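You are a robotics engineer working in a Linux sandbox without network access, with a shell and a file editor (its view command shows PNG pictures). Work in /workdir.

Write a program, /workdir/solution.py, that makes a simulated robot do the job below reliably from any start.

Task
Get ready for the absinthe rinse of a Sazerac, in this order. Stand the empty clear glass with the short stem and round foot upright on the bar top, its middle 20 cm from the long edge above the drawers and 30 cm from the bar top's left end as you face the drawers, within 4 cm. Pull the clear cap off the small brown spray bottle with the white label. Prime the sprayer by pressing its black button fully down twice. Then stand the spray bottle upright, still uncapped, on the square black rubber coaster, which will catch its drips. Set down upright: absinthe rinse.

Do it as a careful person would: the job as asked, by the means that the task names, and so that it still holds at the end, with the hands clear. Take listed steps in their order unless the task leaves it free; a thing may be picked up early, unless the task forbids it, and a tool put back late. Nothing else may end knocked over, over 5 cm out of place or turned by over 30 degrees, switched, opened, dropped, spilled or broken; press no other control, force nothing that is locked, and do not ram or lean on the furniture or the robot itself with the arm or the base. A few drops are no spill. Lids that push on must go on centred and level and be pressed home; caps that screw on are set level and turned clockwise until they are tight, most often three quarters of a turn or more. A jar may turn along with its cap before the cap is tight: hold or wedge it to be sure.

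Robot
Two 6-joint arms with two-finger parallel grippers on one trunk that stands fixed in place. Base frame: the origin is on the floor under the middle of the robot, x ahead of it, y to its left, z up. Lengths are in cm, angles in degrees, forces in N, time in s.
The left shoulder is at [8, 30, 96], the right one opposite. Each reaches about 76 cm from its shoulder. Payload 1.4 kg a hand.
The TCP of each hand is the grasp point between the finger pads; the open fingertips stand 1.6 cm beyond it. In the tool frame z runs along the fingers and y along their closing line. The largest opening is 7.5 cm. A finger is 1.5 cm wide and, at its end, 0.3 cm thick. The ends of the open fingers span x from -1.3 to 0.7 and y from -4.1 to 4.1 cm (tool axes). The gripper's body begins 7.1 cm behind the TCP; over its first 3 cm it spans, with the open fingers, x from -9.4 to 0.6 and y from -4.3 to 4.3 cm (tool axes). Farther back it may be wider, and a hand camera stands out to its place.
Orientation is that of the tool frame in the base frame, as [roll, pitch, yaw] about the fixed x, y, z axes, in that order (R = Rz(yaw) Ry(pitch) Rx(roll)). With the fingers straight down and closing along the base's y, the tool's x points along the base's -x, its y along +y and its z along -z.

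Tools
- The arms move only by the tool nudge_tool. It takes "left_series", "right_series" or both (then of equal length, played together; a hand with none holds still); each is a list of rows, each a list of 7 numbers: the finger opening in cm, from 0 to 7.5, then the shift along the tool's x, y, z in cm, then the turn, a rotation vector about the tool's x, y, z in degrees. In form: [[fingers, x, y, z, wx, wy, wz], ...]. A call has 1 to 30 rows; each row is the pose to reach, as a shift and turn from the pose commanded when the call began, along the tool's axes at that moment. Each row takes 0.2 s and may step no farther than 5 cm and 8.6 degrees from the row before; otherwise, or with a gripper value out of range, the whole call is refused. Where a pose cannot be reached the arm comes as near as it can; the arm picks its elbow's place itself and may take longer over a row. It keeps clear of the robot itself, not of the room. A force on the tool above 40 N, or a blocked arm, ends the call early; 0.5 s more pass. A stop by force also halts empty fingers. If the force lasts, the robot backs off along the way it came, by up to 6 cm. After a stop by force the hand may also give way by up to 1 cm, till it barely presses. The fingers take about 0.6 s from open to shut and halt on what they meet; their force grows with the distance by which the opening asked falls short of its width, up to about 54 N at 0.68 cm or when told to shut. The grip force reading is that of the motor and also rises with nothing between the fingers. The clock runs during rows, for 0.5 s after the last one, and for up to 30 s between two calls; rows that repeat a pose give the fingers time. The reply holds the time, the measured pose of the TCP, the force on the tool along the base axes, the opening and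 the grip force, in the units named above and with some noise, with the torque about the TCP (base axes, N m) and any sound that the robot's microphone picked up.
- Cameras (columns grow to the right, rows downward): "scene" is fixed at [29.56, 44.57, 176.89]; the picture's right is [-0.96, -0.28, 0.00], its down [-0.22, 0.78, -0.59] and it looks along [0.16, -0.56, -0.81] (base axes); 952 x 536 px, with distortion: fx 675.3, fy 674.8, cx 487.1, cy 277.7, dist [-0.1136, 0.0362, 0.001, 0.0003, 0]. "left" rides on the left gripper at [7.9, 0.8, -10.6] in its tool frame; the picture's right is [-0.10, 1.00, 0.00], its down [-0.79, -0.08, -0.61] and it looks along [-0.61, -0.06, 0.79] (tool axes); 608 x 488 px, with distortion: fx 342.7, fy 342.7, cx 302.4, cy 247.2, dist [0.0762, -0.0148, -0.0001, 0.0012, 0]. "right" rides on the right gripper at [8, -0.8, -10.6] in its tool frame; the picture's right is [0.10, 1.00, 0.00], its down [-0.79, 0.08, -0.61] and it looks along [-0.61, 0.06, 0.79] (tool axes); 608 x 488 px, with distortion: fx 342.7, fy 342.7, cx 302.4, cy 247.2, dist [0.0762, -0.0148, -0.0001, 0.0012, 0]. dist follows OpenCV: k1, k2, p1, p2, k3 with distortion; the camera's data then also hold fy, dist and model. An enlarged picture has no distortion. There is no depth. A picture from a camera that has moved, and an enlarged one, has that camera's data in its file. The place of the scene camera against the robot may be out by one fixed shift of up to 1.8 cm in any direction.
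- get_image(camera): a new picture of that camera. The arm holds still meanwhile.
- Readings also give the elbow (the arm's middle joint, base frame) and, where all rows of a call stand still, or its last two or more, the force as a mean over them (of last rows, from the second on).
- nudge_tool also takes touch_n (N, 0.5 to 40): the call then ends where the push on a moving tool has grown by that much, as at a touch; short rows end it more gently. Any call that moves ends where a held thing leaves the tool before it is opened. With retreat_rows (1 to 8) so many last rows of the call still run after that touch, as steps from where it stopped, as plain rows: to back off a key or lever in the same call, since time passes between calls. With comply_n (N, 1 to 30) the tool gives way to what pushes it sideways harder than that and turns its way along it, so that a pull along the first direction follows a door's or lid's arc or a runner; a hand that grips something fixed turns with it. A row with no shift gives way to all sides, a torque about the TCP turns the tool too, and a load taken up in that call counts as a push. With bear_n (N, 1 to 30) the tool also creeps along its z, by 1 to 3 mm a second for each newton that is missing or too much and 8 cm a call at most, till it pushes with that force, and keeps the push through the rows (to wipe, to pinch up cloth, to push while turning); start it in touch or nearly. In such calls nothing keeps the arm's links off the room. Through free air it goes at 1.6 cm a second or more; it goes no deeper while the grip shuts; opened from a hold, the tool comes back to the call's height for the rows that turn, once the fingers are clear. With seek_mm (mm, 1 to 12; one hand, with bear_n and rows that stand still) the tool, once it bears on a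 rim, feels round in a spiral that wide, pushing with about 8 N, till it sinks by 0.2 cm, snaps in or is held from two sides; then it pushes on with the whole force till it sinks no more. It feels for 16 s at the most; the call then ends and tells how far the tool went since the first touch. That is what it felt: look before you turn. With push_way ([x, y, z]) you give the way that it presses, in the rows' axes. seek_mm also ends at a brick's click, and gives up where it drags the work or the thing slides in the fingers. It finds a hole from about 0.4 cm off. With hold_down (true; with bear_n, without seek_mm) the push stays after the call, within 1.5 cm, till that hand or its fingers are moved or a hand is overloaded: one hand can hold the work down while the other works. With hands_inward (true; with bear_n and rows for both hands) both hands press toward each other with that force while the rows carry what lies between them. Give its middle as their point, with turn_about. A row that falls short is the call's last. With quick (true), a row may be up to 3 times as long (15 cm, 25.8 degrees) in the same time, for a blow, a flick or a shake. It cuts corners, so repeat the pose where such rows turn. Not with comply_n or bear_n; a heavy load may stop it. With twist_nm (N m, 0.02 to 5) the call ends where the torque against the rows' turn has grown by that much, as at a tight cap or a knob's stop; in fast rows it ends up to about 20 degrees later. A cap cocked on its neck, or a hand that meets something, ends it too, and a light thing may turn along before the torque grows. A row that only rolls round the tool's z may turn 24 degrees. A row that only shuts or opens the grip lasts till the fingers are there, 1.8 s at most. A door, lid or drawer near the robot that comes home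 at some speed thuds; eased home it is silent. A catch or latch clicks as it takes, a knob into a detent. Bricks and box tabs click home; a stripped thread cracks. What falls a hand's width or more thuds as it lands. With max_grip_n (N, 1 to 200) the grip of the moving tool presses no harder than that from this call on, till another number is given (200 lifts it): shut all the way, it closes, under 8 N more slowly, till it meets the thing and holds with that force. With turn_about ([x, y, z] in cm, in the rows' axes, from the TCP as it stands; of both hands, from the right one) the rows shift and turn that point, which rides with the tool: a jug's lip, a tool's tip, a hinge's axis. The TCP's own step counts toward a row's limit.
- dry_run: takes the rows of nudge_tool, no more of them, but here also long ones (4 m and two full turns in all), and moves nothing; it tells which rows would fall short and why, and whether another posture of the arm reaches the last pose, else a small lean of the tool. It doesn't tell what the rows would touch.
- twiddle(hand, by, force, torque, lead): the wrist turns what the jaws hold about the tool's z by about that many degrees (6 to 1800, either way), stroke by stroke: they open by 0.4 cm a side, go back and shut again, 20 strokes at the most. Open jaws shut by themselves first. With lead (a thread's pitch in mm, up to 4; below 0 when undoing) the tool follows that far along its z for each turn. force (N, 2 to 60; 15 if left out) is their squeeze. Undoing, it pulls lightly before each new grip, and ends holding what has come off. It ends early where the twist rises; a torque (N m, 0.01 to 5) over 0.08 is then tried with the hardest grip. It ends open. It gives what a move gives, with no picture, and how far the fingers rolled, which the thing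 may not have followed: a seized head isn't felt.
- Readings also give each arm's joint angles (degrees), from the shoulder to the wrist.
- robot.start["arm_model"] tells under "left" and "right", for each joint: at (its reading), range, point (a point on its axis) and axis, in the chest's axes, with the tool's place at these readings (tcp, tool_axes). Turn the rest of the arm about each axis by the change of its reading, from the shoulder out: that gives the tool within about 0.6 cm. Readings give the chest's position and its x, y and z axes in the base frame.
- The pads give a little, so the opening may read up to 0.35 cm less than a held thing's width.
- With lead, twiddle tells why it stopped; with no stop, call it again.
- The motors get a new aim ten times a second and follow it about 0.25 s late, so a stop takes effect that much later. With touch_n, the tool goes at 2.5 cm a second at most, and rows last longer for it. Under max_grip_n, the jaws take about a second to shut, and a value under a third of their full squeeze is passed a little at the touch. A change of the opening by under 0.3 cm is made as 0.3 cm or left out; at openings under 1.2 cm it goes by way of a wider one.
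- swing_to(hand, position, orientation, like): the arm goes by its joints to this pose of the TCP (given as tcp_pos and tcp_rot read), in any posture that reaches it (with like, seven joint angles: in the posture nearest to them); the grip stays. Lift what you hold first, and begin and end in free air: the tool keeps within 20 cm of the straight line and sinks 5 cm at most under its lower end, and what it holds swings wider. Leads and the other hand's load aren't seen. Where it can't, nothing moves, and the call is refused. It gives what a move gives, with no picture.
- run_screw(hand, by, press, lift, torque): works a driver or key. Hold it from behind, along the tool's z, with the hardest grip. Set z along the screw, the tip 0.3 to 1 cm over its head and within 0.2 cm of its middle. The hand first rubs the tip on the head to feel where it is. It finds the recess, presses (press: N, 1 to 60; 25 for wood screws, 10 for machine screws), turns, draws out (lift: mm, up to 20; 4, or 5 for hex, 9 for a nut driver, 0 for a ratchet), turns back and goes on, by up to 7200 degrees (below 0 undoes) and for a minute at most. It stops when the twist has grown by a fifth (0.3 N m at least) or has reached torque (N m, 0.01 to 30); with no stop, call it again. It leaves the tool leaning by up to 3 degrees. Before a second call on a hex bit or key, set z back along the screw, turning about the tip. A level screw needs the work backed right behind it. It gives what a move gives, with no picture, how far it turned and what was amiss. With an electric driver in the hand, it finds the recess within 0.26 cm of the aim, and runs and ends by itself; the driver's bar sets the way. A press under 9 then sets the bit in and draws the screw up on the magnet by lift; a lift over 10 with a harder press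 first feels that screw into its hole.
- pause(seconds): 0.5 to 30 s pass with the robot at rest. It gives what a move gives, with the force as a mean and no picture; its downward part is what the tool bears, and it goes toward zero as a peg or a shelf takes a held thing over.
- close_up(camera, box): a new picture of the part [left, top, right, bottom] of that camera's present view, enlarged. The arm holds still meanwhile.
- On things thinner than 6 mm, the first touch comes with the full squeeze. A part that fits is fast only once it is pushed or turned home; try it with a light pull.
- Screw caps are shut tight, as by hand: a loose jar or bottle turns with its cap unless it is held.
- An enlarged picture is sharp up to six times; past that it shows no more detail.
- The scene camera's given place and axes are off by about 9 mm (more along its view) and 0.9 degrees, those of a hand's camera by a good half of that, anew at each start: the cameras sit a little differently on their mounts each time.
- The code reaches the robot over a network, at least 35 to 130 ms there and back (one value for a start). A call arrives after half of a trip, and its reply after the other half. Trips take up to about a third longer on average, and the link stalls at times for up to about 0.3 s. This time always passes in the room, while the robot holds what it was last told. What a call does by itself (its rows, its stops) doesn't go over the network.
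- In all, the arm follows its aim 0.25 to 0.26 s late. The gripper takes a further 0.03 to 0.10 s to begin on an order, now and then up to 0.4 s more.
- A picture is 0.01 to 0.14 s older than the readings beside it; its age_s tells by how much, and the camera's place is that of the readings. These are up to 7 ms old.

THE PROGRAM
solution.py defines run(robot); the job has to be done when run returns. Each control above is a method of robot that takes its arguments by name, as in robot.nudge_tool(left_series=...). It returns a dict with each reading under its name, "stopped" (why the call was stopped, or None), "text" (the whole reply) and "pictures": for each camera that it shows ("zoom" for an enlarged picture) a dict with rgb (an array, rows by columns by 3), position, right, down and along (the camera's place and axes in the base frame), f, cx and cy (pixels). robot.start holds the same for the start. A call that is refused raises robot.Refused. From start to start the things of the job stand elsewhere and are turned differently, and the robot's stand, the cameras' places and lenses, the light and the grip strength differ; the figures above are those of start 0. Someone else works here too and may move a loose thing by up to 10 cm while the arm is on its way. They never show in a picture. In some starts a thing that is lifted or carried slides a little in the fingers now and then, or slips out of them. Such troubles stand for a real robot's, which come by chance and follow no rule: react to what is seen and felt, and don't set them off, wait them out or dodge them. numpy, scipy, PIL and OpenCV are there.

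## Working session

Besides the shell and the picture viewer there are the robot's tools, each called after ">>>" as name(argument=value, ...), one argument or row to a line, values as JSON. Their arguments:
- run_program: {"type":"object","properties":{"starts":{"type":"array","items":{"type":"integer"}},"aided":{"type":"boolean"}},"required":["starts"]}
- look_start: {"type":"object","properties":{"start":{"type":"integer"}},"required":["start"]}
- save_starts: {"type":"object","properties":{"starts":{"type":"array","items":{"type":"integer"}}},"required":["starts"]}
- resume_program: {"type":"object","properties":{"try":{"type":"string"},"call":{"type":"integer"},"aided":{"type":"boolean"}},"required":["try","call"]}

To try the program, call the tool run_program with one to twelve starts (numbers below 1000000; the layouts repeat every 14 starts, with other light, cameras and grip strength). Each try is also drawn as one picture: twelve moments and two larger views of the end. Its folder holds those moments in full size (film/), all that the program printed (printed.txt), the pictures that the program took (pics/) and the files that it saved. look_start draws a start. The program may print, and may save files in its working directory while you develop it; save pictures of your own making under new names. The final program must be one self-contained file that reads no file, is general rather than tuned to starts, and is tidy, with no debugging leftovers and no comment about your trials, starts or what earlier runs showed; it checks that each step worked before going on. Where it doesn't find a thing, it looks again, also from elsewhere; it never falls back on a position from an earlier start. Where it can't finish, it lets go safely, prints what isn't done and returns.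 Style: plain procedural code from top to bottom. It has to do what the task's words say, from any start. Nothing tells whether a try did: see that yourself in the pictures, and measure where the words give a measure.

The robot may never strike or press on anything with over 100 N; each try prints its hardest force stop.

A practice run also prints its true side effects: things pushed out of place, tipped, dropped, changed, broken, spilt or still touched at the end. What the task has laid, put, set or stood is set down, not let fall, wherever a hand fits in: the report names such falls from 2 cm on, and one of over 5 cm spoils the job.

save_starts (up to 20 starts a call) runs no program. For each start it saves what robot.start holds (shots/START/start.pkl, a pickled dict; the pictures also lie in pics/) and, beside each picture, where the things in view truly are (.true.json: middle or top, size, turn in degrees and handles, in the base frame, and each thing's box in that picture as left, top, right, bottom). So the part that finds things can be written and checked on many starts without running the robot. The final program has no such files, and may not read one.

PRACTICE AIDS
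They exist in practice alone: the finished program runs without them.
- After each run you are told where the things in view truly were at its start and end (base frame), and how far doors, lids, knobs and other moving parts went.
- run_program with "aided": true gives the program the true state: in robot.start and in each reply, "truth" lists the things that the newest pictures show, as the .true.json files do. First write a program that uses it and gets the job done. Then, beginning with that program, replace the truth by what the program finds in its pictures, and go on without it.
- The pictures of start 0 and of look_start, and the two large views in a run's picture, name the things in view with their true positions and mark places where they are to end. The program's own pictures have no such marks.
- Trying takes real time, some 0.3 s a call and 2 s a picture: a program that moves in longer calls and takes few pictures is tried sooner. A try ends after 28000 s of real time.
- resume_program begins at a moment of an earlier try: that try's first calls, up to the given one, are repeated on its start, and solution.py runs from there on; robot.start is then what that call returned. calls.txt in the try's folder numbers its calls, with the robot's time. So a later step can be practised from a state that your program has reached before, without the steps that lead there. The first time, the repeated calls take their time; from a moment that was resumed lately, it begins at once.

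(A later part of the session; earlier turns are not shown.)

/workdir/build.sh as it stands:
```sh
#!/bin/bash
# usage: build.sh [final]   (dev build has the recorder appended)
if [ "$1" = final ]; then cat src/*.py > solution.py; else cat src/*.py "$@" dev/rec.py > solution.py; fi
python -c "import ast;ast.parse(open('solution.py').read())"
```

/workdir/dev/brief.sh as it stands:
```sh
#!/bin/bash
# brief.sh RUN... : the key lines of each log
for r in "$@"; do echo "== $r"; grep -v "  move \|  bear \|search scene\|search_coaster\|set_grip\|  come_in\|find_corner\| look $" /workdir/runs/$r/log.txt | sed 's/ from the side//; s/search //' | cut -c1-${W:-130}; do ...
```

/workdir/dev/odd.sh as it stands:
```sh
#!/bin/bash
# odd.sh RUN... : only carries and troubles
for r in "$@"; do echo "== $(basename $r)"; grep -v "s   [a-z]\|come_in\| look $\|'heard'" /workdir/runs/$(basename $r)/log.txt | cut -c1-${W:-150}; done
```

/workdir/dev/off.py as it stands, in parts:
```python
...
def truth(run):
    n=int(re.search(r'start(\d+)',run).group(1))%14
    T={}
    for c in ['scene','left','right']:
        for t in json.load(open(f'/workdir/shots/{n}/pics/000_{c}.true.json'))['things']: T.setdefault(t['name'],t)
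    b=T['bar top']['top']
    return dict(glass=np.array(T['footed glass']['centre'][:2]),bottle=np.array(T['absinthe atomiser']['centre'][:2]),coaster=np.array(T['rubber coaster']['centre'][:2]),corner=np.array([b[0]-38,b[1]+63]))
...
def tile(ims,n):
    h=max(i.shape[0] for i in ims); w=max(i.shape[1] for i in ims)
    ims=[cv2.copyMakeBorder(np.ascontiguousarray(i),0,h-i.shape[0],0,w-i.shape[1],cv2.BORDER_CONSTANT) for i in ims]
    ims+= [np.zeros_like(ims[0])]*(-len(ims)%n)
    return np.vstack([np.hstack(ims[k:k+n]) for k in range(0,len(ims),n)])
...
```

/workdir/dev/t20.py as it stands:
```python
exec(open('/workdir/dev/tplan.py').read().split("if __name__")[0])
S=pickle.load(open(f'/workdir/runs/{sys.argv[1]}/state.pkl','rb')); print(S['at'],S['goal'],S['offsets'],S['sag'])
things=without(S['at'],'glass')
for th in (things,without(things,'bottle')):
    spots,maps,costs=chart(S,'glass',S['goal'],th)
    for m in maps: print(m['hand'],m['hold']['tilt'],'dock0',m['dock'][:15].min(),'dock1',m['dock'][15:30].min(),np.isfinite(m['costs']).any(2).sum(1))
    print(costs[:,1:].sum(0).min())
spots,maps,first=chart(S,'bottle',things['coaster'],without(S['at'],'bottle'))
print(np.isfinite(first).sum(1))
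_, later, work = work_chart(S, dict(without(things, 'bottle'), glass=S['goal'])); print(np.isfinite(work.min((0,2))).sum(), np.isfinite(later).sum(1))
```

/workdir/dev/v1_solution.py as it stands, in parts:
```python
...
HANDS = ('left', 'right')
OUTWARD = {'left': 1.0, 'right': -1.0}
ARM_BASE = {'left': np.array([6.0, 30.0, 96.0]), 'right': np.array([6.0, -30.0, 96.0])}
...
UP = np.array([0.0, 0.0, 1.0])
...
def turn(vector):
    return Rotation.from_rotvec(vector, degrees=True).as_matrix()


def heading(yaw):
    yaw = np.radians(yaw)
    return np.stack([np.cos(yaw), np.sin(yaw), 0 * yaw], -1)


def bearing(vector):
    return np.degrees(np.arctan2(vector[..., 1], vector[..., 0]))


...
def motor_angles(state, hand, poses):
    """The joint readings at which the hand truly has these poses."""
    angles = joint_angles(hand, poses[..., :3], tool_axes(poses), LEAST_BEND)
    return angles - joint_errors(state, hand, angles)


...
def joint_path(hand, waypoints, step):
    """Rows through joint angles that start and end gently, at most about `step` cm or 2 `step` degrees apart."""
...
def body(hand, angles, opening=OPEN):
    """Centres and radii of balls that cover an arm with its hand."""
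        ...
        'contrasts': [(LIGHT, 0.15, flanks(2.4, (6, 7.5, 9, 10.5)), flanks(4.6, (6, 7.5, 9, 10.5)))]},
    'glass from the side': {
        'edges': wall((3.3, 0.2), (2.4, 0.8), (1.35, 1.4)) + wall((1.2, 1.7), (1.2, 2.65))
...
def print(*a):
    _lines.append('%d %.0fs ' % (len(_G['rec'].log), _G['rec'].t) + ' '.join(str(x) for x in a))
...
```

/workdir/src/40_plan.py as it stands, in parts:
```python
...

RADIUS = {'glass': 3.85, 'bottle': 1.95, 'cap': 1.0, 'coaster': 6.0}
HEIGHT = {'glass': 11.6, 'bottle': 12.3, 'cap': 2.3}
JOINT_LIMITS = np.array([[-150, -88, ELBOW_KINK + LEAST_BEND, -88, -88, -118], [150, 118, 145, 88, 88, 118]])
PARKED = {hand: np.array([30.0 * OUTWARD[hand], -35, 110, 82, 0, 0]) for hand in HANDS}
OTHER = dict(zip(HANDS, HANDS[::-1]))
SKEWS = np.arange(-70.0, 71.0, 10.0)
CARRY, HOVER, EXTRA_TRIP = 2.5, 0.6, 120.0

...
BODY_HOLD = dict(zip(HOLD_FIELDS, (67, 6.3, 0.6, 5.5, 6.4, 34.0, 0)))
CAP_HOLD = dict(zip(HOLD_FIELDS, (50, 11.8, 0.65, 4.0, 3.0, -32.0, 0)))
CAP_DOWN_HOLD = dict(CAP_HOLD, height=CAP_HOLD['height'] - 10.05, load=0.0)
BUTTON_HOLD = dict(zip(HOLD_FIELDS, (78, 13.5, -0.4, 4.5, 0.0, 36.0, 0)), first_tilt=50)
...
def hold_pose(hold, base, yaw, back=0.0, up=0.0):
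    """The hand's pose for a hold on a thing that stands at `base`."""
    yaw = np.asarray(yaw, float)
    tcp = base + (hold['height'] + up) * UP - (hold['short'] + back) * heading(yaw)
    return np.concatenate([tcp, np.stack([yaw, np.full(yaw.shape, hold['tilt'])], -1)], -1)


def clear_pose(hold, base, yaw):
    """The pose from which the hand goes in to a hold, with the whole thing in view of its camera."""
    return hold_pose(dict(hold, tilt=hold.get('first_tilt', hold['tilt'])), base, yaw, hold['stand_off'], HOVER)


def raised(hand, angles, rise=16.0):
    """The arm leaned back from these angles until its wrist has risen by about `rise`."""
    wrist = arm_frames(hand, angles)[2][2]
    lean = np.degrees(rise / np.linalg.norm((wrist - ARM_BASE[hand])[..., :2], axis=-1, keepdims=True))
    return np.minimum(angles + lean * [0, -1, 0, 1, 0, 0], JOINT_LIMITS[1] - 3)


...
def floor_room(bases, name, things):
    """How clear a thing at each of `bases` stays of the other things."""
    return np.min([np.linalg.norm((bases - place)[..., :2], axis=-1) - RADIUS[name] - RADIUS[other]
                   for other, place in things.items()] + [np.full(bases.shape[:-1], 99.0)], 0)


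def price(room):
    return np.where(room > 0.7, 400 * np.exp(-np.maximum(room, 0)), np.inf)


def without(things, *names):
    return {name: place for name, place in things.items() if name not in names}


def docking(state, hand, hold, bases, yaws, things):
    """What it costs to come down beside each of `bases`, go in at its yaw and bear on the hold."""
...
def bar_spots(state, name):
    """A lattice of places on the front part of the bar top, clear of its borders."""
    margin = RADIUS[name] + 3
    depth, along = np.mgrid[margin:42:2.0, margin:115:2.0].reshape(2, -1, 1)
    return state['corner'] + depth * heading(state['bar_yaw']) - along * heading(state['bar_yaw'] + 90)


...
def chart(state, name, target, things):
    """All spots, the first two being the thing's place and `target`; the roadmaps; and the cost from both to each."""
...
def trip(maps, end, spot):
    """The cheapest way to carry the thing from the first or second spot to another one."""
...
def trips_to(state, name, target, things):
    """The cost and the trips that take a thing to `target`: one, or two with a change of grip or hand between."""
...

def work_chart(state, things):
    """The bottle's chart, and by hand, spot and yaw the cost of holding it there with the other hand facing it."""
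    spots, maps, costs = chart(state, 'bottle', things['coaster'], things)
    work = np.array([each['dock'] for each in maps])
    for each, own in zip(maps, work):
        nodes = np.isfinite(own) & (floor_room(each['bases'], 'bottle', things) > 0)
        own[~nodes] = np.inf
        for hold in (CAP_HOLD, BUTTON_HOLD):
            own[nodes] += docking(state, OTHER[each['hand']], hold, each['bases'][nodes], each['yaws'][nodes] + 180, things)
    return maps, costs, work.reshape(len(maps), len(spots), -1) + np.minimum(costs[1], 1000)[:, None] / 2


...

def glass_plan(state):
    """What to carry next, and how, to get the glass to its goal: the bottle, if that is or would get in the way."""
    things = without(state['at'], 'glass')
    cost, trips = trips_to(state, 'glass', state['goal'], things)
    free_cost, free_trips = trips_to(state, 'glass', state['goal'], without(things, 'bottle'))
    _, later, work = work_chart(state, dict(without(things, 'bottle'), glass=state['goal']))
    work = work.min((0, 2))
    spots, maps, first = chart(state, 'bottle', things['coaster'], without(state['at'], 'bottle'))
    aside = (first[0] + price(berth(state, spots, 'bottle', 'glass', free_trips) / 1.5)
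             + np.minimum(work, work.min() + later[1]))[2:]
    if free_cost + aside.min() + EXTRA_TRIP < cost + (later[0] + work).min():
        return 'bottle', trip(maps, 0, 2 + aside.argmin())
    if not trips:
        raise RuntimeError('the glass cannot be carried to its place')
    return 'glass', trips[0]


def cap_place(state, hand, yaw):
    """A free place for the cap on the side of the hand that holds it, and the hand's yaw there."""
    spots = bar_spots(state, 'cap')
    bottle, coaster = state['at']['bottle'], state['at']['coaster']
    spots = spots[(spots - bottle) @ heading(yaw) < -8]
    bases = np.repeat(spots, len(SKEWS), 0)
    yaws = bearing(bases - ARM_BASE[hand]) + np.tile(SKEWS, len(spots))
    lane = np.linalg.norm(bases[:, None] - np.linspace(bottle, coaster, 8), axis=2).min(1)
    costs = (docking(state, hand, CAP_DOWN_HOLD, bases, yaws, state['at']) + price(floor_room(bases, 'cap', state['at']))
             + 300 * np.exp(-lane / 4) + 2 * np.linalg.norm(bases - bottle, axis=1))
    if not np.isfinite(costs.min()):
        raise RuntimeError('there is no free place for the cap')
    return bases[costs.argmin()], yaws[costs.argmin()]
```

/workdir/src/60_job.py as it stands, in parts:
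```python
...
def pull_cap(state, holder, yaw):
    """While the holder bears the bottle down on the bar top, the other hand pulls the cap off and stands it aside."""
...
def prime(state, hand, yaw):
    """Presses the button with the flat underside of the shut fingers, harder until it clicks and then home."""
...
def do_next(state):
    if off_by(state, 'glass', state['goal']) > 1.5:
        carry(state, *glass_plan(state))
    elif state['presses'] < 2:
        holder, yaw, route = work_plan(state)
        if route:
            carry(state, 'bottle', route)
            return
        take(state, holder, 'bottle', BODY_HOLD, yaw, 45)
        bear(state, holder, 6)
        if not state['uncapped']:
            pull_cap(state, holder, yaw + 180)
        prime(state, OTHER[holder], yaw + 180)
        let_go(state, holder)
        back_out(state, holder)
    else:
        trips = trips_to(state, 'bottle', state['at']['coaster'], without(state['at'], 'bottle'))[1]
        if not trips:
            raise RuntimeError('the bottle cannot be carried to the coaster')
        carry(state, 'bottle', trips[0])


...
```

```bash
cd /workdir && python - <<'E'
def sub(p,a,b):
    s=open(p).read(); assert s.count(a)==1,(p,a,s.count(a)); open(p,'w').write(s.replace(a,b))
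p='src/40_plan.py'
s=open(p).read()
a=s.index('def work_chart('); b=s.index('def glass_plan(')
s=s[:a]+'''def facing(state, holder, bases, yaws, things):
    """The cost and the yaw for the other hand to work on the bottle's top, as nearly opposite the holder as suits."""
    options = yaws + 180 - OUTWARD[holder] * OFF_OPPOSITE[:, None]
    costs = np.array([sum(docking(state, OTHER[holder], hold, bases, own, things) for hold in (CAP_HOLD, BUTTON_HOLD))
                      for own in options]) + 2 * OFF_OPPOSITE[:, None]
    return costs.min(0), options[costs.argmin(0), np.arange(len(yaws))]


def work_chart(state, things):
    """The bottle's chart, and by hand, spot and yaw the cost of holding it there for the other hand."""
    spots, maps, costs = chart(state, 'bottle', things['coaster'], things)
    work = np.array([each['dock'] for each in maps])
    for each, own in zip(maps, work):
        nodes = np.isfinite(own) & (floor_room(each['bases'], 'bottle', things) > 0)
        own[~nodes] = np.inf
        own[nodes] += facing(state, each['hand'], each['bases'][nodes], each['yaws'][nodes], things)[0]
    return maps, costs, work.reshape(len(maps), len(spots), -1) + np.minimum(costs[1], 1000)[:, None] / 2


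def work_plan(state):
    """The hand that is to hold the bottle, its yaw and the other's, and the trip to a fit spot if one is needed first."""
    things = without(state['at'], 'bottle')
    maps, costs, work = work_chart(state, things)
    totals = work + costs[0, :, None]
    if not np.isfinite(totals.min()):
        raise RuntimeError('there is no place where both hands can work on the bottle')
    which, spot, skew = np.unravel_index(totals.argmin(), totals.shape)
    holder, node = maps[which]['hand'], [spot * len(SKEWS) + skew]
    yaws = maps[which]['yaws'][node]
    other_yaws = facing(state, holder, maps[which]['bases'][node], yaws, things)[1]
    return holder, yaws[0], other_yaws[0], trip(maps, 0, spot) if spot else None


'''+s[b:]
s=s.replace("CARRY, HOVER,","OFF_OPPOSITE = np.array([0.0, 20.0, 40.0])\nCARRY, HOVER,")
s=s.replace("'coaster': 6.0}","'coaster': 6.0, 'holder': 11.0}").replace("'cap': 2.3}","'cap': 2.3, 'holder': 24.0}")
a=s.index('def cap_place(')
s=s[:a]+'''def cap_place(state, hand, yaw):
    """A free place for the cap on the side of the hand that holds it, and the hand's yaw there."""
    spots = bar_spots(state, 'cap')
    bottle, coaster = state['at']['bottle'], state['at']['coaster']
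    things = dict(state['at'], holder=bottle - 12 * heading(true_pose(state, OTHER[hand])[3]))
    spots = spots[(spots - bottle) @ heading(yaw) < -8]
    bases = np.repeat(spots, len(SKEWS), 0)
    yaws = bearing(bases - ARM_BASE[hand]) + np.tile(SKEWS, len(spots))
    lane = np.linalg.norm(bases[:, None] - np.linspace(bottle, coaster, 8), axis=2).min(1)
    costs = (docking(state, hand, CAP_DOWN_HOLD, bases, yaws, things) + price(floor_room(bases, 'cap', things))
             + 300 * np.exp(-lane / 4) + 2 * np.linalg.norm(bases - bottle, axis=1)
             + 100 * np.exp(-(bases - state['corner']) @ heading(state['bar_yaw']) / 4))
    if not np.isfinite(costs.min()):
        raise RuntimeError('there is no free place for the cap')
    return bases[costs.argmin()], yaws[costs.argmin()]
'''
open(p,'w').write(s)
p='src/60_job.py'
sub(p,"holder, yaw, route = work_plan(state)","holder, yaw, other_yaw, route = work_plan(state)")
sub(p,"pull_cap(state, holder, yaw + 180)","pull_cap(state, holder, other_yaw)")
sub(p,"prime(state, OTHER[holder], yaw + 180)","prime(state, OTHER[holder], other_yaw)")
E
cat > dev/tplan.py <<'E'
exec(open('/workdir/dev/off.py').read())
def layout(n,seed=None):
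    T=truth(f'start{n}'); rng=np.random.default_rng(seed); a=0 if seed is None else rng.uniform(-3.5,3.5); R=turn(a*UP)
    S={'offsets':{h:np.zeros(6) if seed is None else np.array([a,*rng.normal(0,[.8,1.2,2.5,2,1])]) for h in HANDS},'sag':np.zeros(3),'at':{k:R@np.array([*T[k],93.]) for k in ('glass','bottle','coaster')},'corner':R@np.array([*T['corner']-[0,1.5],93.]),'bar_yaw':a}
    if seed is not None:
        d=np.array([*rng.normal(0,.6,2),0]); S['corner']+=d
        for k in S['at']: S['at'][k]+=d
    S['goal']=S['corner']+20*heading(a)-30*heading(a+90)
    if seed is not None and seed%2:
        for _ in range(100):
            k=rng.choice(['glass','bottle','coaster']); p=S['at'][k]+rng.uniform(4,10)*heading(rng.uniform(0,360))
            if floor_room(p,k,without(S['at'],k))>2 and 6<(p-S['corner'])@heading(a)<44 and min(np.linalg.norm((p-ARM_BASE[h])[:2]) for h in HANDS)<73: S['at'][k]=p; break
    return S
def desc(nm,t): return '%s %s t%d (%.0f,%.0f)y%d->(%.0f,%.0f)y%d'%(nm[0],t['hand'][0],t['hold']['tilt'],*t['bases'][0,:2],t['yaws'][0],*t['bases'][-1,:2],t['yaws'][-1])
def between(S,h,hq,g,path):
    c,r=body(h,hq,3.8); m=99
    for q in path:
        d,s=body(g,q,3.0); D=np.linalg.norm(c[:,None]-d[None],axis=2)-r[:,None]-s[None]; D[:10,:10]=99; m=min(m,D.min())
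    return m
def simulate(S,log):
    global true_pose
    for _ in range(5):
        if np.linalg.norm(S['at']['glass']-S['goal'])<1: break
        nm,t=glass_plan(S)
        log.append(desc(nm,t)); S['at'][nm]=t['bases'][-1]
    else: log.append('LOOP'); return False
    for _ in range(3):
        w=work_plan(S)
        if w[3] is None: break
        log.append(desc('bottle',w[3])); S['at']['bottle']=w[3]['bases'][-1]
    else: log.append('LOOP2'); return False
    h,yaw,oy,_=w; g=OTHER[h]; B=S['at']['bottle']
    true_pose=lambda S,hh: hold_pose(BODY_HOLD,B,yaw)
    c=cap_place(S,g,oy)
    hq=motor_angles(S,h,hold_pose(BODY_HOLD,B,yaw)); M=lambda p: motor_angles(S,g,p)
    cl=M(clear_pose(CAP_HOLD,B,oy)); ab=M(hold_pose(CAP_DOWN_HOLD,*c,up=1.5)); cb=M(clear_pose(BUTTON_HOLD,B,oy))
    W=[PARKED[g],raised(g,cl),cl,M(hold_pose(CAP_HOLD,B,oy)),M(hold_pose(CAP_HOLD,B,oy,3,3.5)),raised(g,ab,12),ab,M(clear_pose(CAP_DOWN_HOLD,*c)),raised(g,ab),PARKED[g],raised(g,cb),cb,M(hold_pose(BUTTON_HOLD,B,oy))]
    log.append('hold %s y%d d%d gap %.1f'%(h[0],yaw,abs(oy-yaw-180),between(S,h,hq,g,joint_path(g,W,2))))
    S['at']['cap']=c[0]; log.append('cap (%.0f,%.0f) y%d'%(*c[0][:2],c[1]))
    for _ in range(3):
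        if np.linalg.norm(S['at']['bottle']-S['at']['coaster'])<1: return True
        nm='bottle'; t=(trips_to(S,'bottle',S['at']['coaster'],without(S['at'],'bottle'))[1] or [None])[0]
        if t is None: log.append('NO FINAL'); return False
        log.append(desc(nm,t)); S['at'][nm]=t['bases'][-1]
    return False
if __name__=='__main__':
    for a in sys.argv[1:]:
        n,*seed=map(int,a.split(':')); t0=time.time(); log=[]; S=layout(n,*seed); at0={k:v[:2].round() for k,v in S['at'].items()}
        try: ok=simulate(S,log)
        except RuntimeError as e: ok=False; log.append(str(e))
        print(a,ok,'%.0fs'%(time.time()-t0),' | '.join(log),'' if ok else at0,flush=True)
E
(python dev/tplan.py 0 1 2 3 4 5 6 > /tmp/a.txt &  python dev/tplan.py 7 8 9 10 11 12 13 > /tmp/b.txt; wait); cat /tmp/a.txt /tmp/b.txt; python dev/t20.py 011_start48 | tail -1
```

```text
0 True 5s g l t70 (67,-8)y-22->(57,22)y-29 | hold r y101 d0 gap 0.6 | cap (45,20) y14 | b l t67 (48,7)y-9->(44,-10)y-46 
1 True 5s g l t65 (62,0)y-18->(57,26)y-63 | b r t67 (54,18)y65->(44,14)y49 | hold r y109 d0 gap 0.6 | cap (47,32) y-26 | b r t67 (44,14)y49->(45,0)y37 
2 True 6s g l t70 (74,5)y-20->(52,32)y31 | b l t67 (62,22)y51->(43,-7)y-45 | hold r y91 d0 gap 0.6 | cap (64,2) y-26 | b l t67 (43,-7)y-45->(51,4)y-30 
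3 True 7s b r t67 (53,-11)y22->(42,8)y46 | g r t65 (58,-43)y-14->(57,-4)y27 | hold l y-92 d0 gap 0.6 | cap (69,-14) y24 | b r t67 (42,8)y46->(56,-30)y0 
4 True 6s g r t65 (51,-26)y-24->(52,12)y42 | b r t67 (67,-13)y15->(41,3)y23 | hold r y103 d0 gap 0.6 | cap (44,20) y-45 | b l t67 (41,3)y1->(39,-12)y-51 
5 True 9s b l t67 (61,17)y-13->(37,-17)y-57 | g r t65 (67,-3)y3->(52,22)y48 | hold l y-107 d0 gap 0.6 | cap (50,-30) y0 | b l t67 (37,-17)y-57->(42,-5)y-44 
6 True 7s b l t67 (58,4)y-26->(52,-20)y-47 | g r t70 (74,-6)y9->(68,6)y30 | g l t65 (68,6)y-21->(67,16)y-12 | hold l y-77 d40 gap 0.1 | cap (61,-36) y-5 | b l t67 (52,-20)y-47->(58,-8)y-36 
7 True 5s g r t65 (66,-11)y27->(57,16)y22 | hold r y91 d40 gap 0.1 | cap (45,8) y-28 | b l t67 (53,-1)y-13->(50,-16)y-46 
8 True 6s g l t65 (64,4)y5->(52,32)y31 | b l t67 (68,14)y-13->(45,-11)y-46 | hold l y-106 d0 gap 0.6 | cap (54,-24) y6 | b l t67 (45,-11)y-46->(45,2)y-35 
9 True 6s g l t65 (59,15)y-16->(52,42)y-15 | b l t67 (62,34)y63->(43,15)y27 | hold r y110 d0 gap 0.6 | cap (52,28) y-3 | b r t67 (43,15)y50->(46,1)y38 
10 True 7s b l t67 (58,-4)y-23->(42,-22)y-55 | g r t65 (69,-3)y13->(57,16)y42 | hold l y-95 d20 gap 0.4 | cap (51,-38) y-9 | b l t67 (42,-22)y-55->(49,-7)y-40 
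11 True 7s b r t67 (59,-1)y29->(42,14)y50 | g r t65 (76,-24)y4->(57,6)y35 | hold r y100 d0 gap 0.6 | cap (53,26) y-4 | b r t67 (42,14)y50->(65,-15)y13 
12 True 7s b r t67 (53,-2)y30->(42,14)y50 | g r t65 (72,-14)y13->(57,6)y35 | hold r y100 d0 gap 0.6 | cap (53,26) y-4 | b r t67 (42,14)y50->(54,-11)y21 
13 True 6s g l t65 (68,-4)y-28->(52,32)y31 | b l t67 (63,21)y40->(41,-9)y-48 | hold r y90 d0 gap 0.6 | cap (62,-0) y-28 | b l t67 (41,-9)y-48->(46,3)y-33 
38 [580 580]
```

```bash
cd /workdir && ./build.sh && (nohup python dev/tplan.py $(for s in 1 2 3 4 5; do for n in $(seq 0 13); do echo $n:$((s+10*n)); done; done) > /tmp/plan1.txt 2>&1 &) ; echo started
```

```text
started
```

>>> run_program(
  starts=[48,49,50,51,52,53,54,55],
)

```text
start 48: the program ran to its end; ended at 378 s after 226 calls; force stops 0; side effects: none; picture: runs/012_start48/film.png
truly, at the start (base frame, cm): footed glass middle [73.6, -5.5, 98.8], turned -172.0 degrees; absinthe atomiser middle [57.9, 4.2, 98.2], turned -127.0 degrees; atomiser button middle [57.9, 4.2, 104.3], slid to -0.0 (shut 0.0, open 0.4); rubber coaster middle [57.8, -8.5, 93.2], turned 118.0 degrees; atomiser cap middle [57.9, 4.2, 104.1], turned -127.0 degrees; top left bar cupboard drawer middle [72.1, 15.0, 77.7], slid to 0.0 (shut 0.0, open 45.5); second left bar cupboard drawer middle [72.1, 15.0, 63.4], slid to 0.0 (shut 0.0, open 45.5)
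truly, at the end (base frame, cm): footed glass middle [66.0, 16.2, 98.8], turned -140.0 degrees; bar top top [84.8, -15.0, 93.0], turned -90.0 degrees; absinthe atomiser middle [57.2, -8.6, 98.7], turned -136.0 degrees; atomiser button middle [57.2, -8.6, 104.7], slid to -0.0 (shut 0.0, open 0.4); rubber coaster middle [57.8, -8.5, 93.2], turned 117.0 degrees; atomiser cap middle [61.8, -33.5, 94.1], turned 146.0 degrees
truly, parts that move: atomiser button slides from 0 (shut) to 4 (open) mm: -0 at the start, -0 to 4 on the way, -0 at the end; top left bar cupboard drawer slides from 0 (shut) to 455 (open) mm: 0 at the start, 0 to 0 on the way, 0 at the end; second left bar cupboard drawer slides from 0 (shut) to 455 (open) mm: 0 at the start, 0 to 0 on the way, 0 at the end; right bar cupboard drawer slides from 0 (shut) to 455 (open) mm: 0 at the start, 0 to 0 on the way, 0 at the end
226 378s Done.

start 49: the program ran to its end; ended at 307 s after 175 calls; force stops 0; side effects: none; picture: runs/012_start49/film.png
truly, at the start (base frame, cm): footed glass middle [66.5, -11.0, 98.8], turned 172.0 degrees; bar top top [74.8, -15.0, 93.0], turned -90.0 degrees; absinthe atomiser middle [53.3, -1.0, 98.2], turned 172.0 degrees; atomiser button middle [53.3, -1.0, 104.3], slid to -0.0 (shut 0.0, open 0.4); rubber coaster middle [49.7, -15.9, 93.2], turned -117.0 degrees; top left bar cupboard drawer middle [62.1, 15.0, 77.7], slid to 0.0 (shut 0.0, open 45.5)
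truly, at the end (base frame, cm): footed glass middle [58.0, 15.8, 98.8], turned 175.0 degrees; bar top top [74.8, -15.0, 93.0], turned -90.0 degrees; absinthe atomiser middle [49.5, -15.0, 98.7], turned 149.0 degrees; atomiser button middle [49.5, -15.0, 104.7], slid to -0.0 (shut 0.0, open 0.4); rubber coaster middle [49.7, -15.9, 93.2], turned -117.0 degrees; atomiser cap middle [45.9, 10.5, 94.1], turned -146.0 degrees
truly, parts that move: atomiser button slides from 0 (shut) to 4 (open) mm: -0 at the start, -0 to 4 on the way, -0 at the end; top left bar cupboard drawer slides from 0 (shut) to 455 (open) mm: 0 at the start, 0 to 0 on the way, 0 at the end; right bar cupboard drawer slides from 0 (shut) to 455 (open) mm: 0 at the start, 0 to 0 on the way, 0 at the end; second left bar cupboard drawer slides from 0 (shut) to 455 (open) mm: 0 at the start, 0 to 0 on the way, 0 at the end
175 307s Done.

start 50: the program ran to its end; ended at 325 s after 193 calls; force stops 0; side effects: none; picture: runs/012_start50/film.png
truly, at the start (base frame, cm): footed glass middle [63.5, 3.7, 98.8], turned -40.0 degrees; bar top top [69.8, 0.0, 93.0], turned -90.0 degrees; absinthe atomiser middle [68.2, 14.5, 98.2], turned 124.0 degrees; atomiser button middle [68.2, 14.5, 104.3], slid to -0.0 (shut 0.0, open 0.4); rubber coaster middle [44.9, 2.0, 93.2], turned -11.0 degrees; top left bar cupboard drawer middle [57.1, 30.0, 77.7], slid to 0.0 (shut 0.0, open 45.5); atomiser cap middle [68.2, 14.5, 104.1], turned 124.0 degrees; right bar cupboard drawer middle [57.1, -30.0, 77.7], slid to 0.0 (shut 0.0, open 45.5)
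truly, at the end (base frame, cm): footed glass middle [52.2, 31.5, 98.8], turned -12.0 degrees; bar top top [69.8, 0.0, 93.0], turned -90.0 degrees; absinthe atomiser middle [44.8, 2.6, 98.7], turned 94.0 degrees; atomiser button middle [44.8, 2.6, 104.7], slid to -0.0 (shut 0.0, open 0.4); rubber coaster middle [44.9, 2.0, 93.2], turned -11.0 degrees; atomiser cap middle [52.0, -25.0, 94.1], turned 15.0 degrees
truly, parts that move: atomiser button slides from 0 (shut) to 4 (open) mm: -0 at the start, -0 to 4 on the way, -0 at the end; top left bar cupboard drawer slides from 0 (shut) to 455 (open) mm: 0 at the start, 0 to 0 on the way, 0 at the end; right bar cupboard drawer slides from 0 (shut) to 455 (open) mm: 0 at the start, 0 to 0 on the way, 0 at the end; gift box lid turns from 0 (shut) to 170 (open) degrees: -0 at the start, -0 to -0 on the way, -0 at the end
193 325s Done.

start 51: the program ran to its end; ended at 327 s after 191 calls; force stops 0; side effects: none; picture: runs/012_start51/film.png
truly, at the start (base frame, cm): footed glass middle [59.3, 14.7, 98.8], turned -143.0 degrees; bar top top [69.8, 10.0, 93.0], turned -90.0 degrees; absinthe atomiser middle [62.4, 33.6, 98.2], turned -66.0 degrees; atomiser button middle [62.4, 33.6, 104.3], slid to -0.0 (shut 0.0, open 0.4); rubber coaster middle [45.9, 1.2, 93.2], turned 39.0 degrees; atomiser cap middle [62.4, 33.6, 104.1], turned -66.0 degrees; top left bar cupboard drawer middle [57.1, 40.0, 77.7], slid to 0.0 (shut 0.0, open 45.5)
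truly, at the end (base frame, cm): footed glass middle [52.2, 40.6, 98.8], turned -115.0 degrees; bar top top [69.8, 10.0, 93.0], turned -90.0 degrees; absinthe atomiser middle [45.4, 1.4, 98.7], turned -102.0 degrees; atomiser button middle [45.4, 1.4, 104.7], slid to -0.0 (shut 0.0, open 0.4); rubber coaster middle [45.9, 1.2, 93.2], turned 39.0 degrees
truly, parts that move: atomiser button slides from 0 (shut) to 4 (open) mm: -0 at the start, -0 to 4 on the way, -0 at the end; top left bar cupboard drawer slides from 0 (shut) to 455 (open) mm: 0 at the start, 0 to 0 on the way, 0 at the end; right bar cupboard drawer slides from 0 (shut) to 455 (open) mm: 0 at the start, 0 to 0 on the way, 0 at the end
191 327s Done.

start 52: the program ran to its end; ended at 346 s after 205 calls; force stops 0; side effects: none; picture: runs/012_start52/film.png
truly, at the start (base frame, cm): footed glass middle [68.7, -2.6, 98.8], turned 84.0 degrees; bar top top [74.8, -15.0, 93.0], turned -90.0 degrees; absinthe atomiser middle [58.4, -4.1, 98.2], turned 133.0 degrees; atomiser button middle [58.4, -4.1, 104.3], slid to -0.0 (shut 0.0, open 0.4); rubber coaster middle [48.8, -6.8, 93.2], turned -124.0 degrees; top left bar cupboard drawer middle [62.1, 15.0, 77.7], slid to 0.0 (shut 0.0, open 45.5); atomiser cap middle [58.4, -4.1, 104.1], turned 133.0 degrees
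truly, at the end (base frame, cm): footed glass middle [57.3, 15.9, 98.8], turned 88.0 degrees; bar top top [74.8, -15.0, 93.0], turned -90.0 degrees; absinthe atomiser middle [48.3, -6.4, 98.7], turned 108.0 degrees; atomiser button middle [48.3, -6.4, 104.7], slid to -0.0 (shut 0.0, open 0.4); rubber coaster middle [48.8, -6.8, 93.2], turned -123.0 degrees; atomiser cap middle [52.9, -31.7, 94.1], turned 16.0 degrees
truly, parts that move: atomiser button slides from 0 (shut) to 4 (open) mm: -0 at the start, -0 to 4 on the way, -0 at the end; top left bar cupboard drawer slides from 0 (shut) to 455 (open) mm: 0 at the start, 0 to 0 on the way, 0 at the end; right bar cupboard drawer slides from 0 (shut) to 455 (open) mm: 0 at the start, 0 to 0 on the way, 0 at the end
205 346s Done.

start 53: the program ran to its end; ended at 345 s after 199 calls; force stops 0; side effects: none; picture: runs/012_start53/film.png
truly, at the start (base frame, cm): footed glass middle [75.7, -24.1, 98.8], turned -179.0 degrees; bar top top [74.8, -25.0, 93.0], turned -90.0 degrees; absinthe atomiser middle [58.7, -0.6, 98.2], turned -141.0 degrees; atomiser button middle [58.7, -0.6, 104.3], slid to -0.0 (shut 0.0, open 0.4); rubber coaster middle [64.6, -15.4, 93.2], turned -14.0 degrees; atomiser cap middle [58.7, -0.6, 104.1], turned -141.0 degrees
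truly, at the end (base frame, cm): footed glass middle [58.6, 6.5, 98.8], turned -150.0 degrees; bar top top [74.8, -25.0, 93.0], turned -90.0 degrees; absinthe atomiser middle [64.4, -15.4, 98.7], turned -157.0 degrees; atomiser button middle [64.4, -15.4, 104.7], slid to -0.0 (shut 0.0, open 0.4); rubber coaster middle [64.6, -15.4, 93.2], turned -14.0 degrees; atomiser cap middle [54.0, 28.3, 94.1], turned -49.0 degrees
truly, parts that move: atomiser button slides from 0 (shut) to 4 (open) mm: -0 at the start, -0 to 4 on the way, -0 at the end; top left bar cupboard drawer slides from 0 (shut) to 455 (open) mm: 0 at the start, 0 to 0 on the way, 0 at the end; right bar cupboard drawer slides from 0 (shut) to 455 (open) mm: 0 at the start, 0 to 0 on the way, 0 at the end; second left bar cupboard drawer slides from 0 (shut) to 455 (open) mm: 0 at the start, 0 to 0 on the way, 0 at the end
199 345s Done.

start 54: the program ran to its end; ended at 384 s after 230 calls; force stops 0; side effects: none; picture: runs/012_start54/film.png
truly, at the start (base frame, cm): footed glass middle [71.9, -13.9, 98.8], turned 35.0 degrees; bar top top [74.8, -25.0, 93.0], turned -90.0 degrees; absinthe atomiser middle [53.1, -2.1, 98.2], turned 126.0 degrees; atomiser button middle [53.1, -2.1, 104.3], slid to -0.0 (shut 0.0, open 0.4); rubber coaster middle [53.9, -11.3, 93.2], turned 101.0 degrees; atomiser cap middle [53.1, -2.1, 104.1], turned 126.0 degrees
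truly, at the end (base frame, cm): footed glass middle [57.9, 6.6, 98.8], turned 52.0 degrees; bar top top [74.8, -25.0, 93.0], turned -90.0 degrees; absinthe atomiser middle [53.3, -11.7, 98.7], turned 120.0 degrees; atomiser button middle [53.3, -11.7, 104.7], slid to -0.0 (shut 0.0, open 0.4); rubber coaster middle [53.9, -11.3, 93.2], turned 101.0 degrees; atomiser cap middle [53.9, 23.5, 94.1], turned -137.0 degrees
truly, parts that move: atomiser button slides from 0 (shut) to 4 (open) mm: -0 at the start, -0 to 4 on the way, -0 at the end; top left bar cupboard drawer slides from 0 (shut) to 455 (open) mm: 0 at the start, 0 to 0 on the way, 0 at the end; right bar cupboard drawer slides from 0 (shut) to 455 (open) mm: 0 at the start, 0 to 0 on the way, 0 at the end; second left bar cupboard drawer slides from 0 (shut) to 455 (open) mm: 0 at the start, 0 to 0 on the way, 0 at the end
230 384s Done.

start 55: the program ran to its end; ended at 390 s after 226 calls; force stops 0; side effects: none; picture: runs/012_start55/film.png
truly, at the start (base frame, cm): footed glass middle [68.4, -3.8, 98.8], turned -118.0 degrees; bar top top [69.8, 0.0, 93.0], turned -90.0 degrees; absinthe atomiser middle [63.4, 20.9, 98.2], turned 125.0 degrees; atomiser button middle [63.4, 20.9, 104.3], slid to -0.0 (shut 0.0, open 0.4); rubber coaster middle [46.5, 3.1, 93.2], turned -88.0 degrees; atomiser cap middle [63.4, 20.9, 104.1], turned 125.0 degrees; top left bar cupboard drawer middle [57.1, 30.0, 77.7], slid to 0.0 (shut 0.0, open 45.5)
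truly, at the end (base frame, cm): footed glass middle [52.2, 31.5, 98.8], turned -65.0 degrees; bar top top [69.8, 0.0, 93.0], turned -90.0 degrees; absinthe atomiser middle [45.9, 3.2, 98.7], turned 50.0 degrees; atomiser button middle [45.9, 3.2, 104.7], slid to -0.0 (shut 0.0, open 0.4); rubber coaster middle [46.5, 3.1, 93.2], turned -88.0 degrees
truly, parts that move: atomiser button slides from 0 (shut) to 4 (open) mm: -0 at the start, -0 to 4 on the way, -0 at the end; top left bar cupboard drawer slides from 0 (shut) to 455 (open) mm: 0 at the start, 0 to 0 on the way, 0 at the end; right bar cupboard drawer slides from 0 (shut) to 455 (open) mm: 0 at the start, 0 to 0 on the way, 0 at the end; gift box lid turns from 0 (shut) to 170 (open) degrees: -0 at the start, -0 to -0 on the way, -0 at the end
226 390s Done.
```

```bash
cd /workdir && cp solution.py dev/v2_solution.py
dev/odd.sh runs/012_start*; grep -c True /tmp/plan1.txt; grep -v True /tmp/plan1.txt; grep -o "gap [-0-9.]*" /tmp/plan1.txt | sort | uniq -c
```

```text
== 012_start48
30 36s carry bottle left t67 [58.47  1.66] y-28 -> [ 51.24 -20.73] y-48
52 87s carry glass right t70 [73.7  -9.08] y7 -> [68.5   2.41] y27
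80 136s carry glass left t65 [68.77  2.9 ] y-23 -> [68.28 13.29] y-15
196 332s carry bottle left t67 [ 51.19 -19.46] y-47 -> [ 57.64 -11.1 ] y-38
226 378s Done.
cpu 30
== 012_start49
30 36s carry glass right t65 [ 66.32 -11.44] y27 -> [58.45 15.68] y31
153 265s carry bottle left t67 [53.48 -1.79] y-23 -> [ 49.63 -16.1 ] y-46
175 307s Done.
cpu 21
== 012_start50
30 35s carry glass left t65 [64.1   1.79] y4 -> [53.72 29.65] y29
53 87s carry bottle left t67 [69.12 12.46] y-5 -> [ 43.1  -12.94] y-49
165 282s carry bottle left t67 [ 42.85 -12.59] y-49 -> [45.54  0.8 ] y-36
193 325s Done.
cpu 24
== 012_start51
30 35s carry bottle left t67 [64.03 30.8 ] y0 -> [ 39.14 -11.79] y-51
56 92s carry glass left t65 [60.12 12.28] y-18 -> [54.05 38.65] y10
166 285s carry bottle left t67 [ 39.07 -11.27] y-51 -> [46.37 -0.5 ] y-37
191 327s Done.
cpu 28
== 012_start52
30 35s carry bottle left t67 [57.69 -4.19] y-13 -> [ 41.25 -18.77] y-54
53 87s carry glass left t65 [67.96 -2.62] y-27 -> [56.49 16.1 ] y-15
58 100s the glass is not before the hand
58 100s stand_clear 
65 112s carry glass left t65 [71.87  6.55] y-19 -> [56.49 16.1 ] y-15
177 303s carry bottle left t67 [ 41.08 -18.34] y-54 -> [48.04 -6.8 ] y-41
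205 346s Done.
cpu 31
== 012_start53
30 36s carry bottle right t67 [58.21 -1.78] y28 -> [42.84 14.91] y50
56 93s carry glass right t65 [ 74.74 -25.81] y3 -> [57.6   5.39] y34
173 296s carry bottle right t67 [42.86 14.68] y50 -> [ 63.75 -16.8 ] y12
199 345s Done.
cpu 28
== 012_start54
30 37s carry bottle right t67 [53.96 -0.49] y31 -> [43.15 13.13] y49
59 92s carry glass right t65 [ 73.32 -11.6 ] y15 -> [58.28  8.32] y36
183 304s carry bottle right t67 [42.88 12.39] y48 -> [55.11 -9.7 ] y22
199 329s    !! {'stopped': 'stopped in row 7 (right hand): the held thing left the tool; the commanded pose is now the measured one'} time_s: 329.0
left_tcp_pos: [18.39, 37.2, 105.95]
left_tcp_rot: [179.9, 23.2, -149.8]
left_contact_force: [0.4, 0.6, 1.1]
left_moment: [-0.03, 0.01, -0.01]
left_grip_width: 0.0
left_finger_force: 39.6
left_joint angles: [-30.1, -35.1, 0.0, 110.0, 81.9, 90.1, 0.1]
left_elbow: [-5.41, 23.4, 117.62]
ri
199 329s the right arm stopped: stopped in row 7 (right hand): the held thing left the tool; the commanded pose is now the measured one
199 329s stand_clear 
206 342s carry bottle right t67 [43.1 12.1] y48 -> [55.11 -9.7 ] y22
230 384s Done.
cpu 29
== 012_start55
30 36s carry glass left t70 [69.38 -3.51] y-27 -> [53.2 32. ] y32
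62 103s carry bottle left t67 [64.31 21.35] y41 -> [40.15 -8.95] y-48
91 155s carry glass left t65 [47.81 28.76] y38 -> [53.2 32. ] y32
203 349s carry bottle left t67 [39.96 -8.56] y-48 -> [47.3  3.4] y-32
226 390s Done.
cpu 32
70
      1 gap -0.1
      1 gap -0.2
      2 gap -0.3
      1 gap -0.4
      2 gap -0.5
      1 gap -0.8
      1 gap -0.9
      1 gap -1.1
      3 gap 0.0
      4 gap 0.1
      3 gap 0.2
      5 gap 0.3
      5 gap 0.4
      4 gap 0.5
      4 gap 0.6
      5 gap 0.7
      3 gap 0.8
      1 gap 0.9
      2 gap 1.0
      5 gap 1.1
      4 gap 1.2
      1 gap 1.3
      5 gap 1.5
      1 gap 1.6
      1 gap 1.8
      1 gap 2.1
      1 gap 2.2
      1 gap 2.3
      1 gap 2.4
```

```bash
cd /workdir && sed -n '/carry glass/,/^9[0-9] .*carry glass/p' runs/012_start55/log.txt | sed 's/ from the side//; s/search //' | cut -c1-150 | grep -v coaster | head -70; echo; sed -n '/^183 /,/^206 .*carry/p' runs/012_start54/log.txt | grep "^[0-9]" | sed 's/ from the side//; s/search //' | cut -c1-150 | grep -v "coaster\|scene glass"
```

```text
30 36s carry glass left t70 [69.38 -3.51] y-27 -> [53.2 32. ] y32
30 36s come_in left glass t70 y-27
33 54s   scene glass [69.4 -3.5 93. ] d [ 0.   -0.03  0.  ] s 0.61
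33 54s   scene bottle [64.3 21.3 93. ] d [ 0.   -0.03  0.  ] s 0.95
35 58s   left glass [69.1 -3.4 93.5] d [-0.28  0.08  0.49] s 0.57 tool [4.2  0.23 9.77]
36 61s   move l err [ 0.05 -0.    0.26] at [ 65.8  -1.7 100.9 -27.6  70.1] F [-8.5, 4.1, -1.6] w 7.5
40 63s   left glass [69.3 -3.6 93.4] d [ 0.2  -0.16 -0.13] s 0.61 tool [5.29 0.02 6.3 ]
41 66s   move l err [-0.02  0.03  0.25] at [ 68.4  -3.1 100.7 -27.8  70.4] F [-8.8, 4.9, -1.6] w 7.5
45 70s   come_in l err [ 0.03  0.05 -0.13] at [ 68.4  -3.1 100.3 -27.7  70. ] F [11.5, -6.0, 2.6] w 7.5
46 71s   set_grip 0 l err [-0.08  0.18 -0.36] at [ 68.3  -2.9 100.1 -27.6  69.3] F [-3.1, 1.5, 0.3] w 6.88
47 72s   bear -2.0 l err [-0.05  0.1  -0.29] at [ 68.4  -3.  100.2 -27.5  69.5] F [-5.0, 2.5, -2.8] w 6.88
48 75s   move l err [ 0.07 -0.   -0.38] at [ 68.5  -3.1 102.6 -27.8  69.7] F [5.3, -2.8, -0.8] w 6.88
49 75s   left glass [69.  -3.4 95.9] d [-0.26  0.17  0.06] s 0.61 tool [6.03 0.01 2.89]
51 86s   move l err [-0.07 -0.09 -0.34] at [ 52.3  31.4 102.6  32.   69.6] F [-4.6, -0.2, -2.4] w 6.78
54 87s   left glass [53.  31.7 96.6] d [-0.22 -0.28  0.74] s 0.65 tool [5.73 0.03 2.77]
55 90s   move l err [ 0.01 -0.1   0.08] at [ 52.5  31.3 100.1  31.8  69.8] F [0.9, -0.7, 1.7] w 6.78
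56 92s   bear 2.5 l err [ 0.04 -0.12 -0.13] at [52.5 31.3 99.9 31.8 70.2] F [-3.0, 0.4, 3.1] w 6.76
58 94s   set_grip 7.5 l err [0.02 0.02 0.11] at [ 52.5  31.3 100.   31.9  70.4] F [0.8, -0.7, 1.4] w 7.5
59 97s   move l err [ 0.08 -0.04  0.01] at [ 46.6  27.5 100.6  31.8  70.3] F [3.2, -0.9, 0.2] w 7.5
61 103s look 
62 103s   scene glass [52.9 31.8 93. ] d [-0.43 -0.03  0.  ] s 0.48
62 103s   scene bottle [64.3 21.4 93. ] d [0.   0.03 0.  ] s 1.00
62 103s carry bottle left t67 [64.31 21.35] y41 -> [40.15 -8.95] y-48
62 103s come_in left bottle t67 y41
65 109s   scene glass [52.9 31.8 93. ] d [0. 0. 0.] s 0.47
65 109s   scene bottle [64.3 21.4 93. ] d [0. 0. 0.] s 0.98
67 113s   left bottle [64.5 21.6 93.1] d [0.2  0.26 0.09] s 0.97 tool [4.3  0.39 8.89]
68 116s   move l err [-0.11  0.04  0.01] at [62.3 19.8 99.4 41.5 66.8] F [-7.4, 2.5, -1.3] w 6.5
69 116s   left bottle [64.4 21.7 93.1] d [-0.12  0.06 -0.03] s 0.94 tool [ 4.73 -0.01  5.07]
70 118s   move l err [-0.14 -0.07 -0.04] at [63.8 21.2 99.3 41.6 66.8] F [-6.2, 2.9, -1.9] w 6.5
74 121s   come_in l err [-0.18 -0.03 -0.13] at [63.8 21.2 99.2 41.7 66.7] F [-0.1, 1.6, -0.1] w 6.5
75 123s   set_grip 0 l err [-0.22 -0.01 -0.3 ] at [63.7 21.3 99.1 41.7 66.7] F [3.3, -1.4, 1.1] w 3.76
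76 124s   bear -1.0 l err [-0.23  0.01 -0.29] at [63.7 21.3 99.1 41.7 66.8] F [-5.6, 3.1, -2.9] w 3.76
77 126s   move l err [0.02 0.09 0.13] at [ 64.   21.4 102.   41.9  67.1] F [-5.9, 2.5, -2.1] w 3.76
78 126s   left bottle [64.4 21.7 96.1] d [0.02 0.02 0.49] s 0.92 tool [ 5.26 -0.04  2.82]
80 137s   move l err [-0.12  0.04 -0.42] at [ 39.6  -8.5 101.4 -48.7  66.4] F [0.2, -1.7, -2.4] w 3.76
83 139s   left bottle [40.  -9.  95.6] d [-0.2  -0.09  0.09] s 0.96 tool [ 5.24 -0.1   2.89]
84 142s   move l err [-0.01 -0.05  0.23] at [ 39.6  -8.6  99.6 -48.5  66.6] F [0.4, 0.6, 1.2] w 3.76
85 143s   bear 2.5 l err [ 0.07 -0.02  0.08] at [ 39.7  -8.5  99.4 -48.5  67. ] F [1.2, -0.6, 4.4] w 3.76
87 146s   set_grip 6.4 l err [ 0.   -0.06  0.13] at [ 39.7  -8.6  99.5 -48.5  67.3] F [-0.1, 0.8, 0.6] w 6.36
88 148s   move l err [-0.06 -0.05  0.08] at [ 36.   -4.5 100.2 -48.6  67.5] F [2.6, -2.7, 0.2] w 6.36
90 155s look 
91 155s   scene glass [47.8 28.8 93. ] d [-5.11 -3.01  0.  ] s 0.50
91 155s   scene bottle [39.8 -8.6 93. ] d [-0.34  0.49  0.  ] s 0.91
91 155s carry glass left t65 [47.81 28.76] y38 -> [53.2 32. ] y32

183 304s   scene bottle [42.9 12.4 93. ] d [-0.46  0.09  0.  ] s 0.88
183 304s carry bottle right t67 [42.88 12.39] y48 -> [55.11 -9.7 ] y22
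183 304s come_in right bottle t67 y48
186 310s   scene bottle [42.9 12.4 93. ] d [-0.03  0.    0.  ] s 0.75
188 314s   right bottle [43.2 13.2 93.7] d [0.36 0.8  0.74] s 0.99 tool [ 2.62 -0.13  8.93]
189 317s   move r err [-0.1  -0.06 -0.12] at [41.3 11.  99.9 48.8 66.8] F [-3.9, -3.8, -1.2] w 6.41
192 318s   right bottle [43.2 13.  93.6] d [-0.06 -0.2  -0.12] s 1.00 tool [ 4.91 -0.02  4.89]
193 320s   move r err [ 0.06 -0.17 -0.09] at [42.9 12.4 99.8 48.9 66.8] F [-0.7, -0.8, 0.4] w 6.41
196 323s   come_in r err [-0.04  0.04 -0.01] at [42.7 12.6 99.9 48.7 67.1] F [-1.1, -1.0, 0.0] w 6.41
197 325s   set_grip 0 r err [-0.03 -0.01 -0.09] at [42.8 12.5 99.8 48.8 67. ] F [2.0, 0.5, 1.5] w 3.75
198 326s   bear -1.0 r err [-0.01 -0.01 -0.05] at [42.8 12.5 99.9 48.7 67.1] F [0.5, 0.3, -0.7] w 3.75
199 329s    !! {'stopped': 'stopped in row 7 (right hand): the held thing left the tool; the commanded pose is now the measured one'} time_s: 329.0
199 329s the right arm stopped: stopped in row 7 (right hand): the held thing left the tool; the commanded pose is now the measured one
199 329s stand_clear 
202 333s   set_grip 6.4 r err [-0.01  0.01  0.01] at [ 43.   12.7 103.2  49.   68.5] F [-0.4, -1.1, -0.2] w 6.36
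203 335s   move r err [-0.06  0.02 -0.08] at [ 39.4   8.6 103.7  49.2  68.6] F [4.1, 4.2, 1.0] w 6.36
205 342s look 
206 342s   scene bottle [43.1 12.1 93. ] d [-0.34 -1.08  0.  ] s 0.86
206 342s carry bottle right t67 [43.1 12.1] y48 -> [55.11 -9.7 ] y22
```

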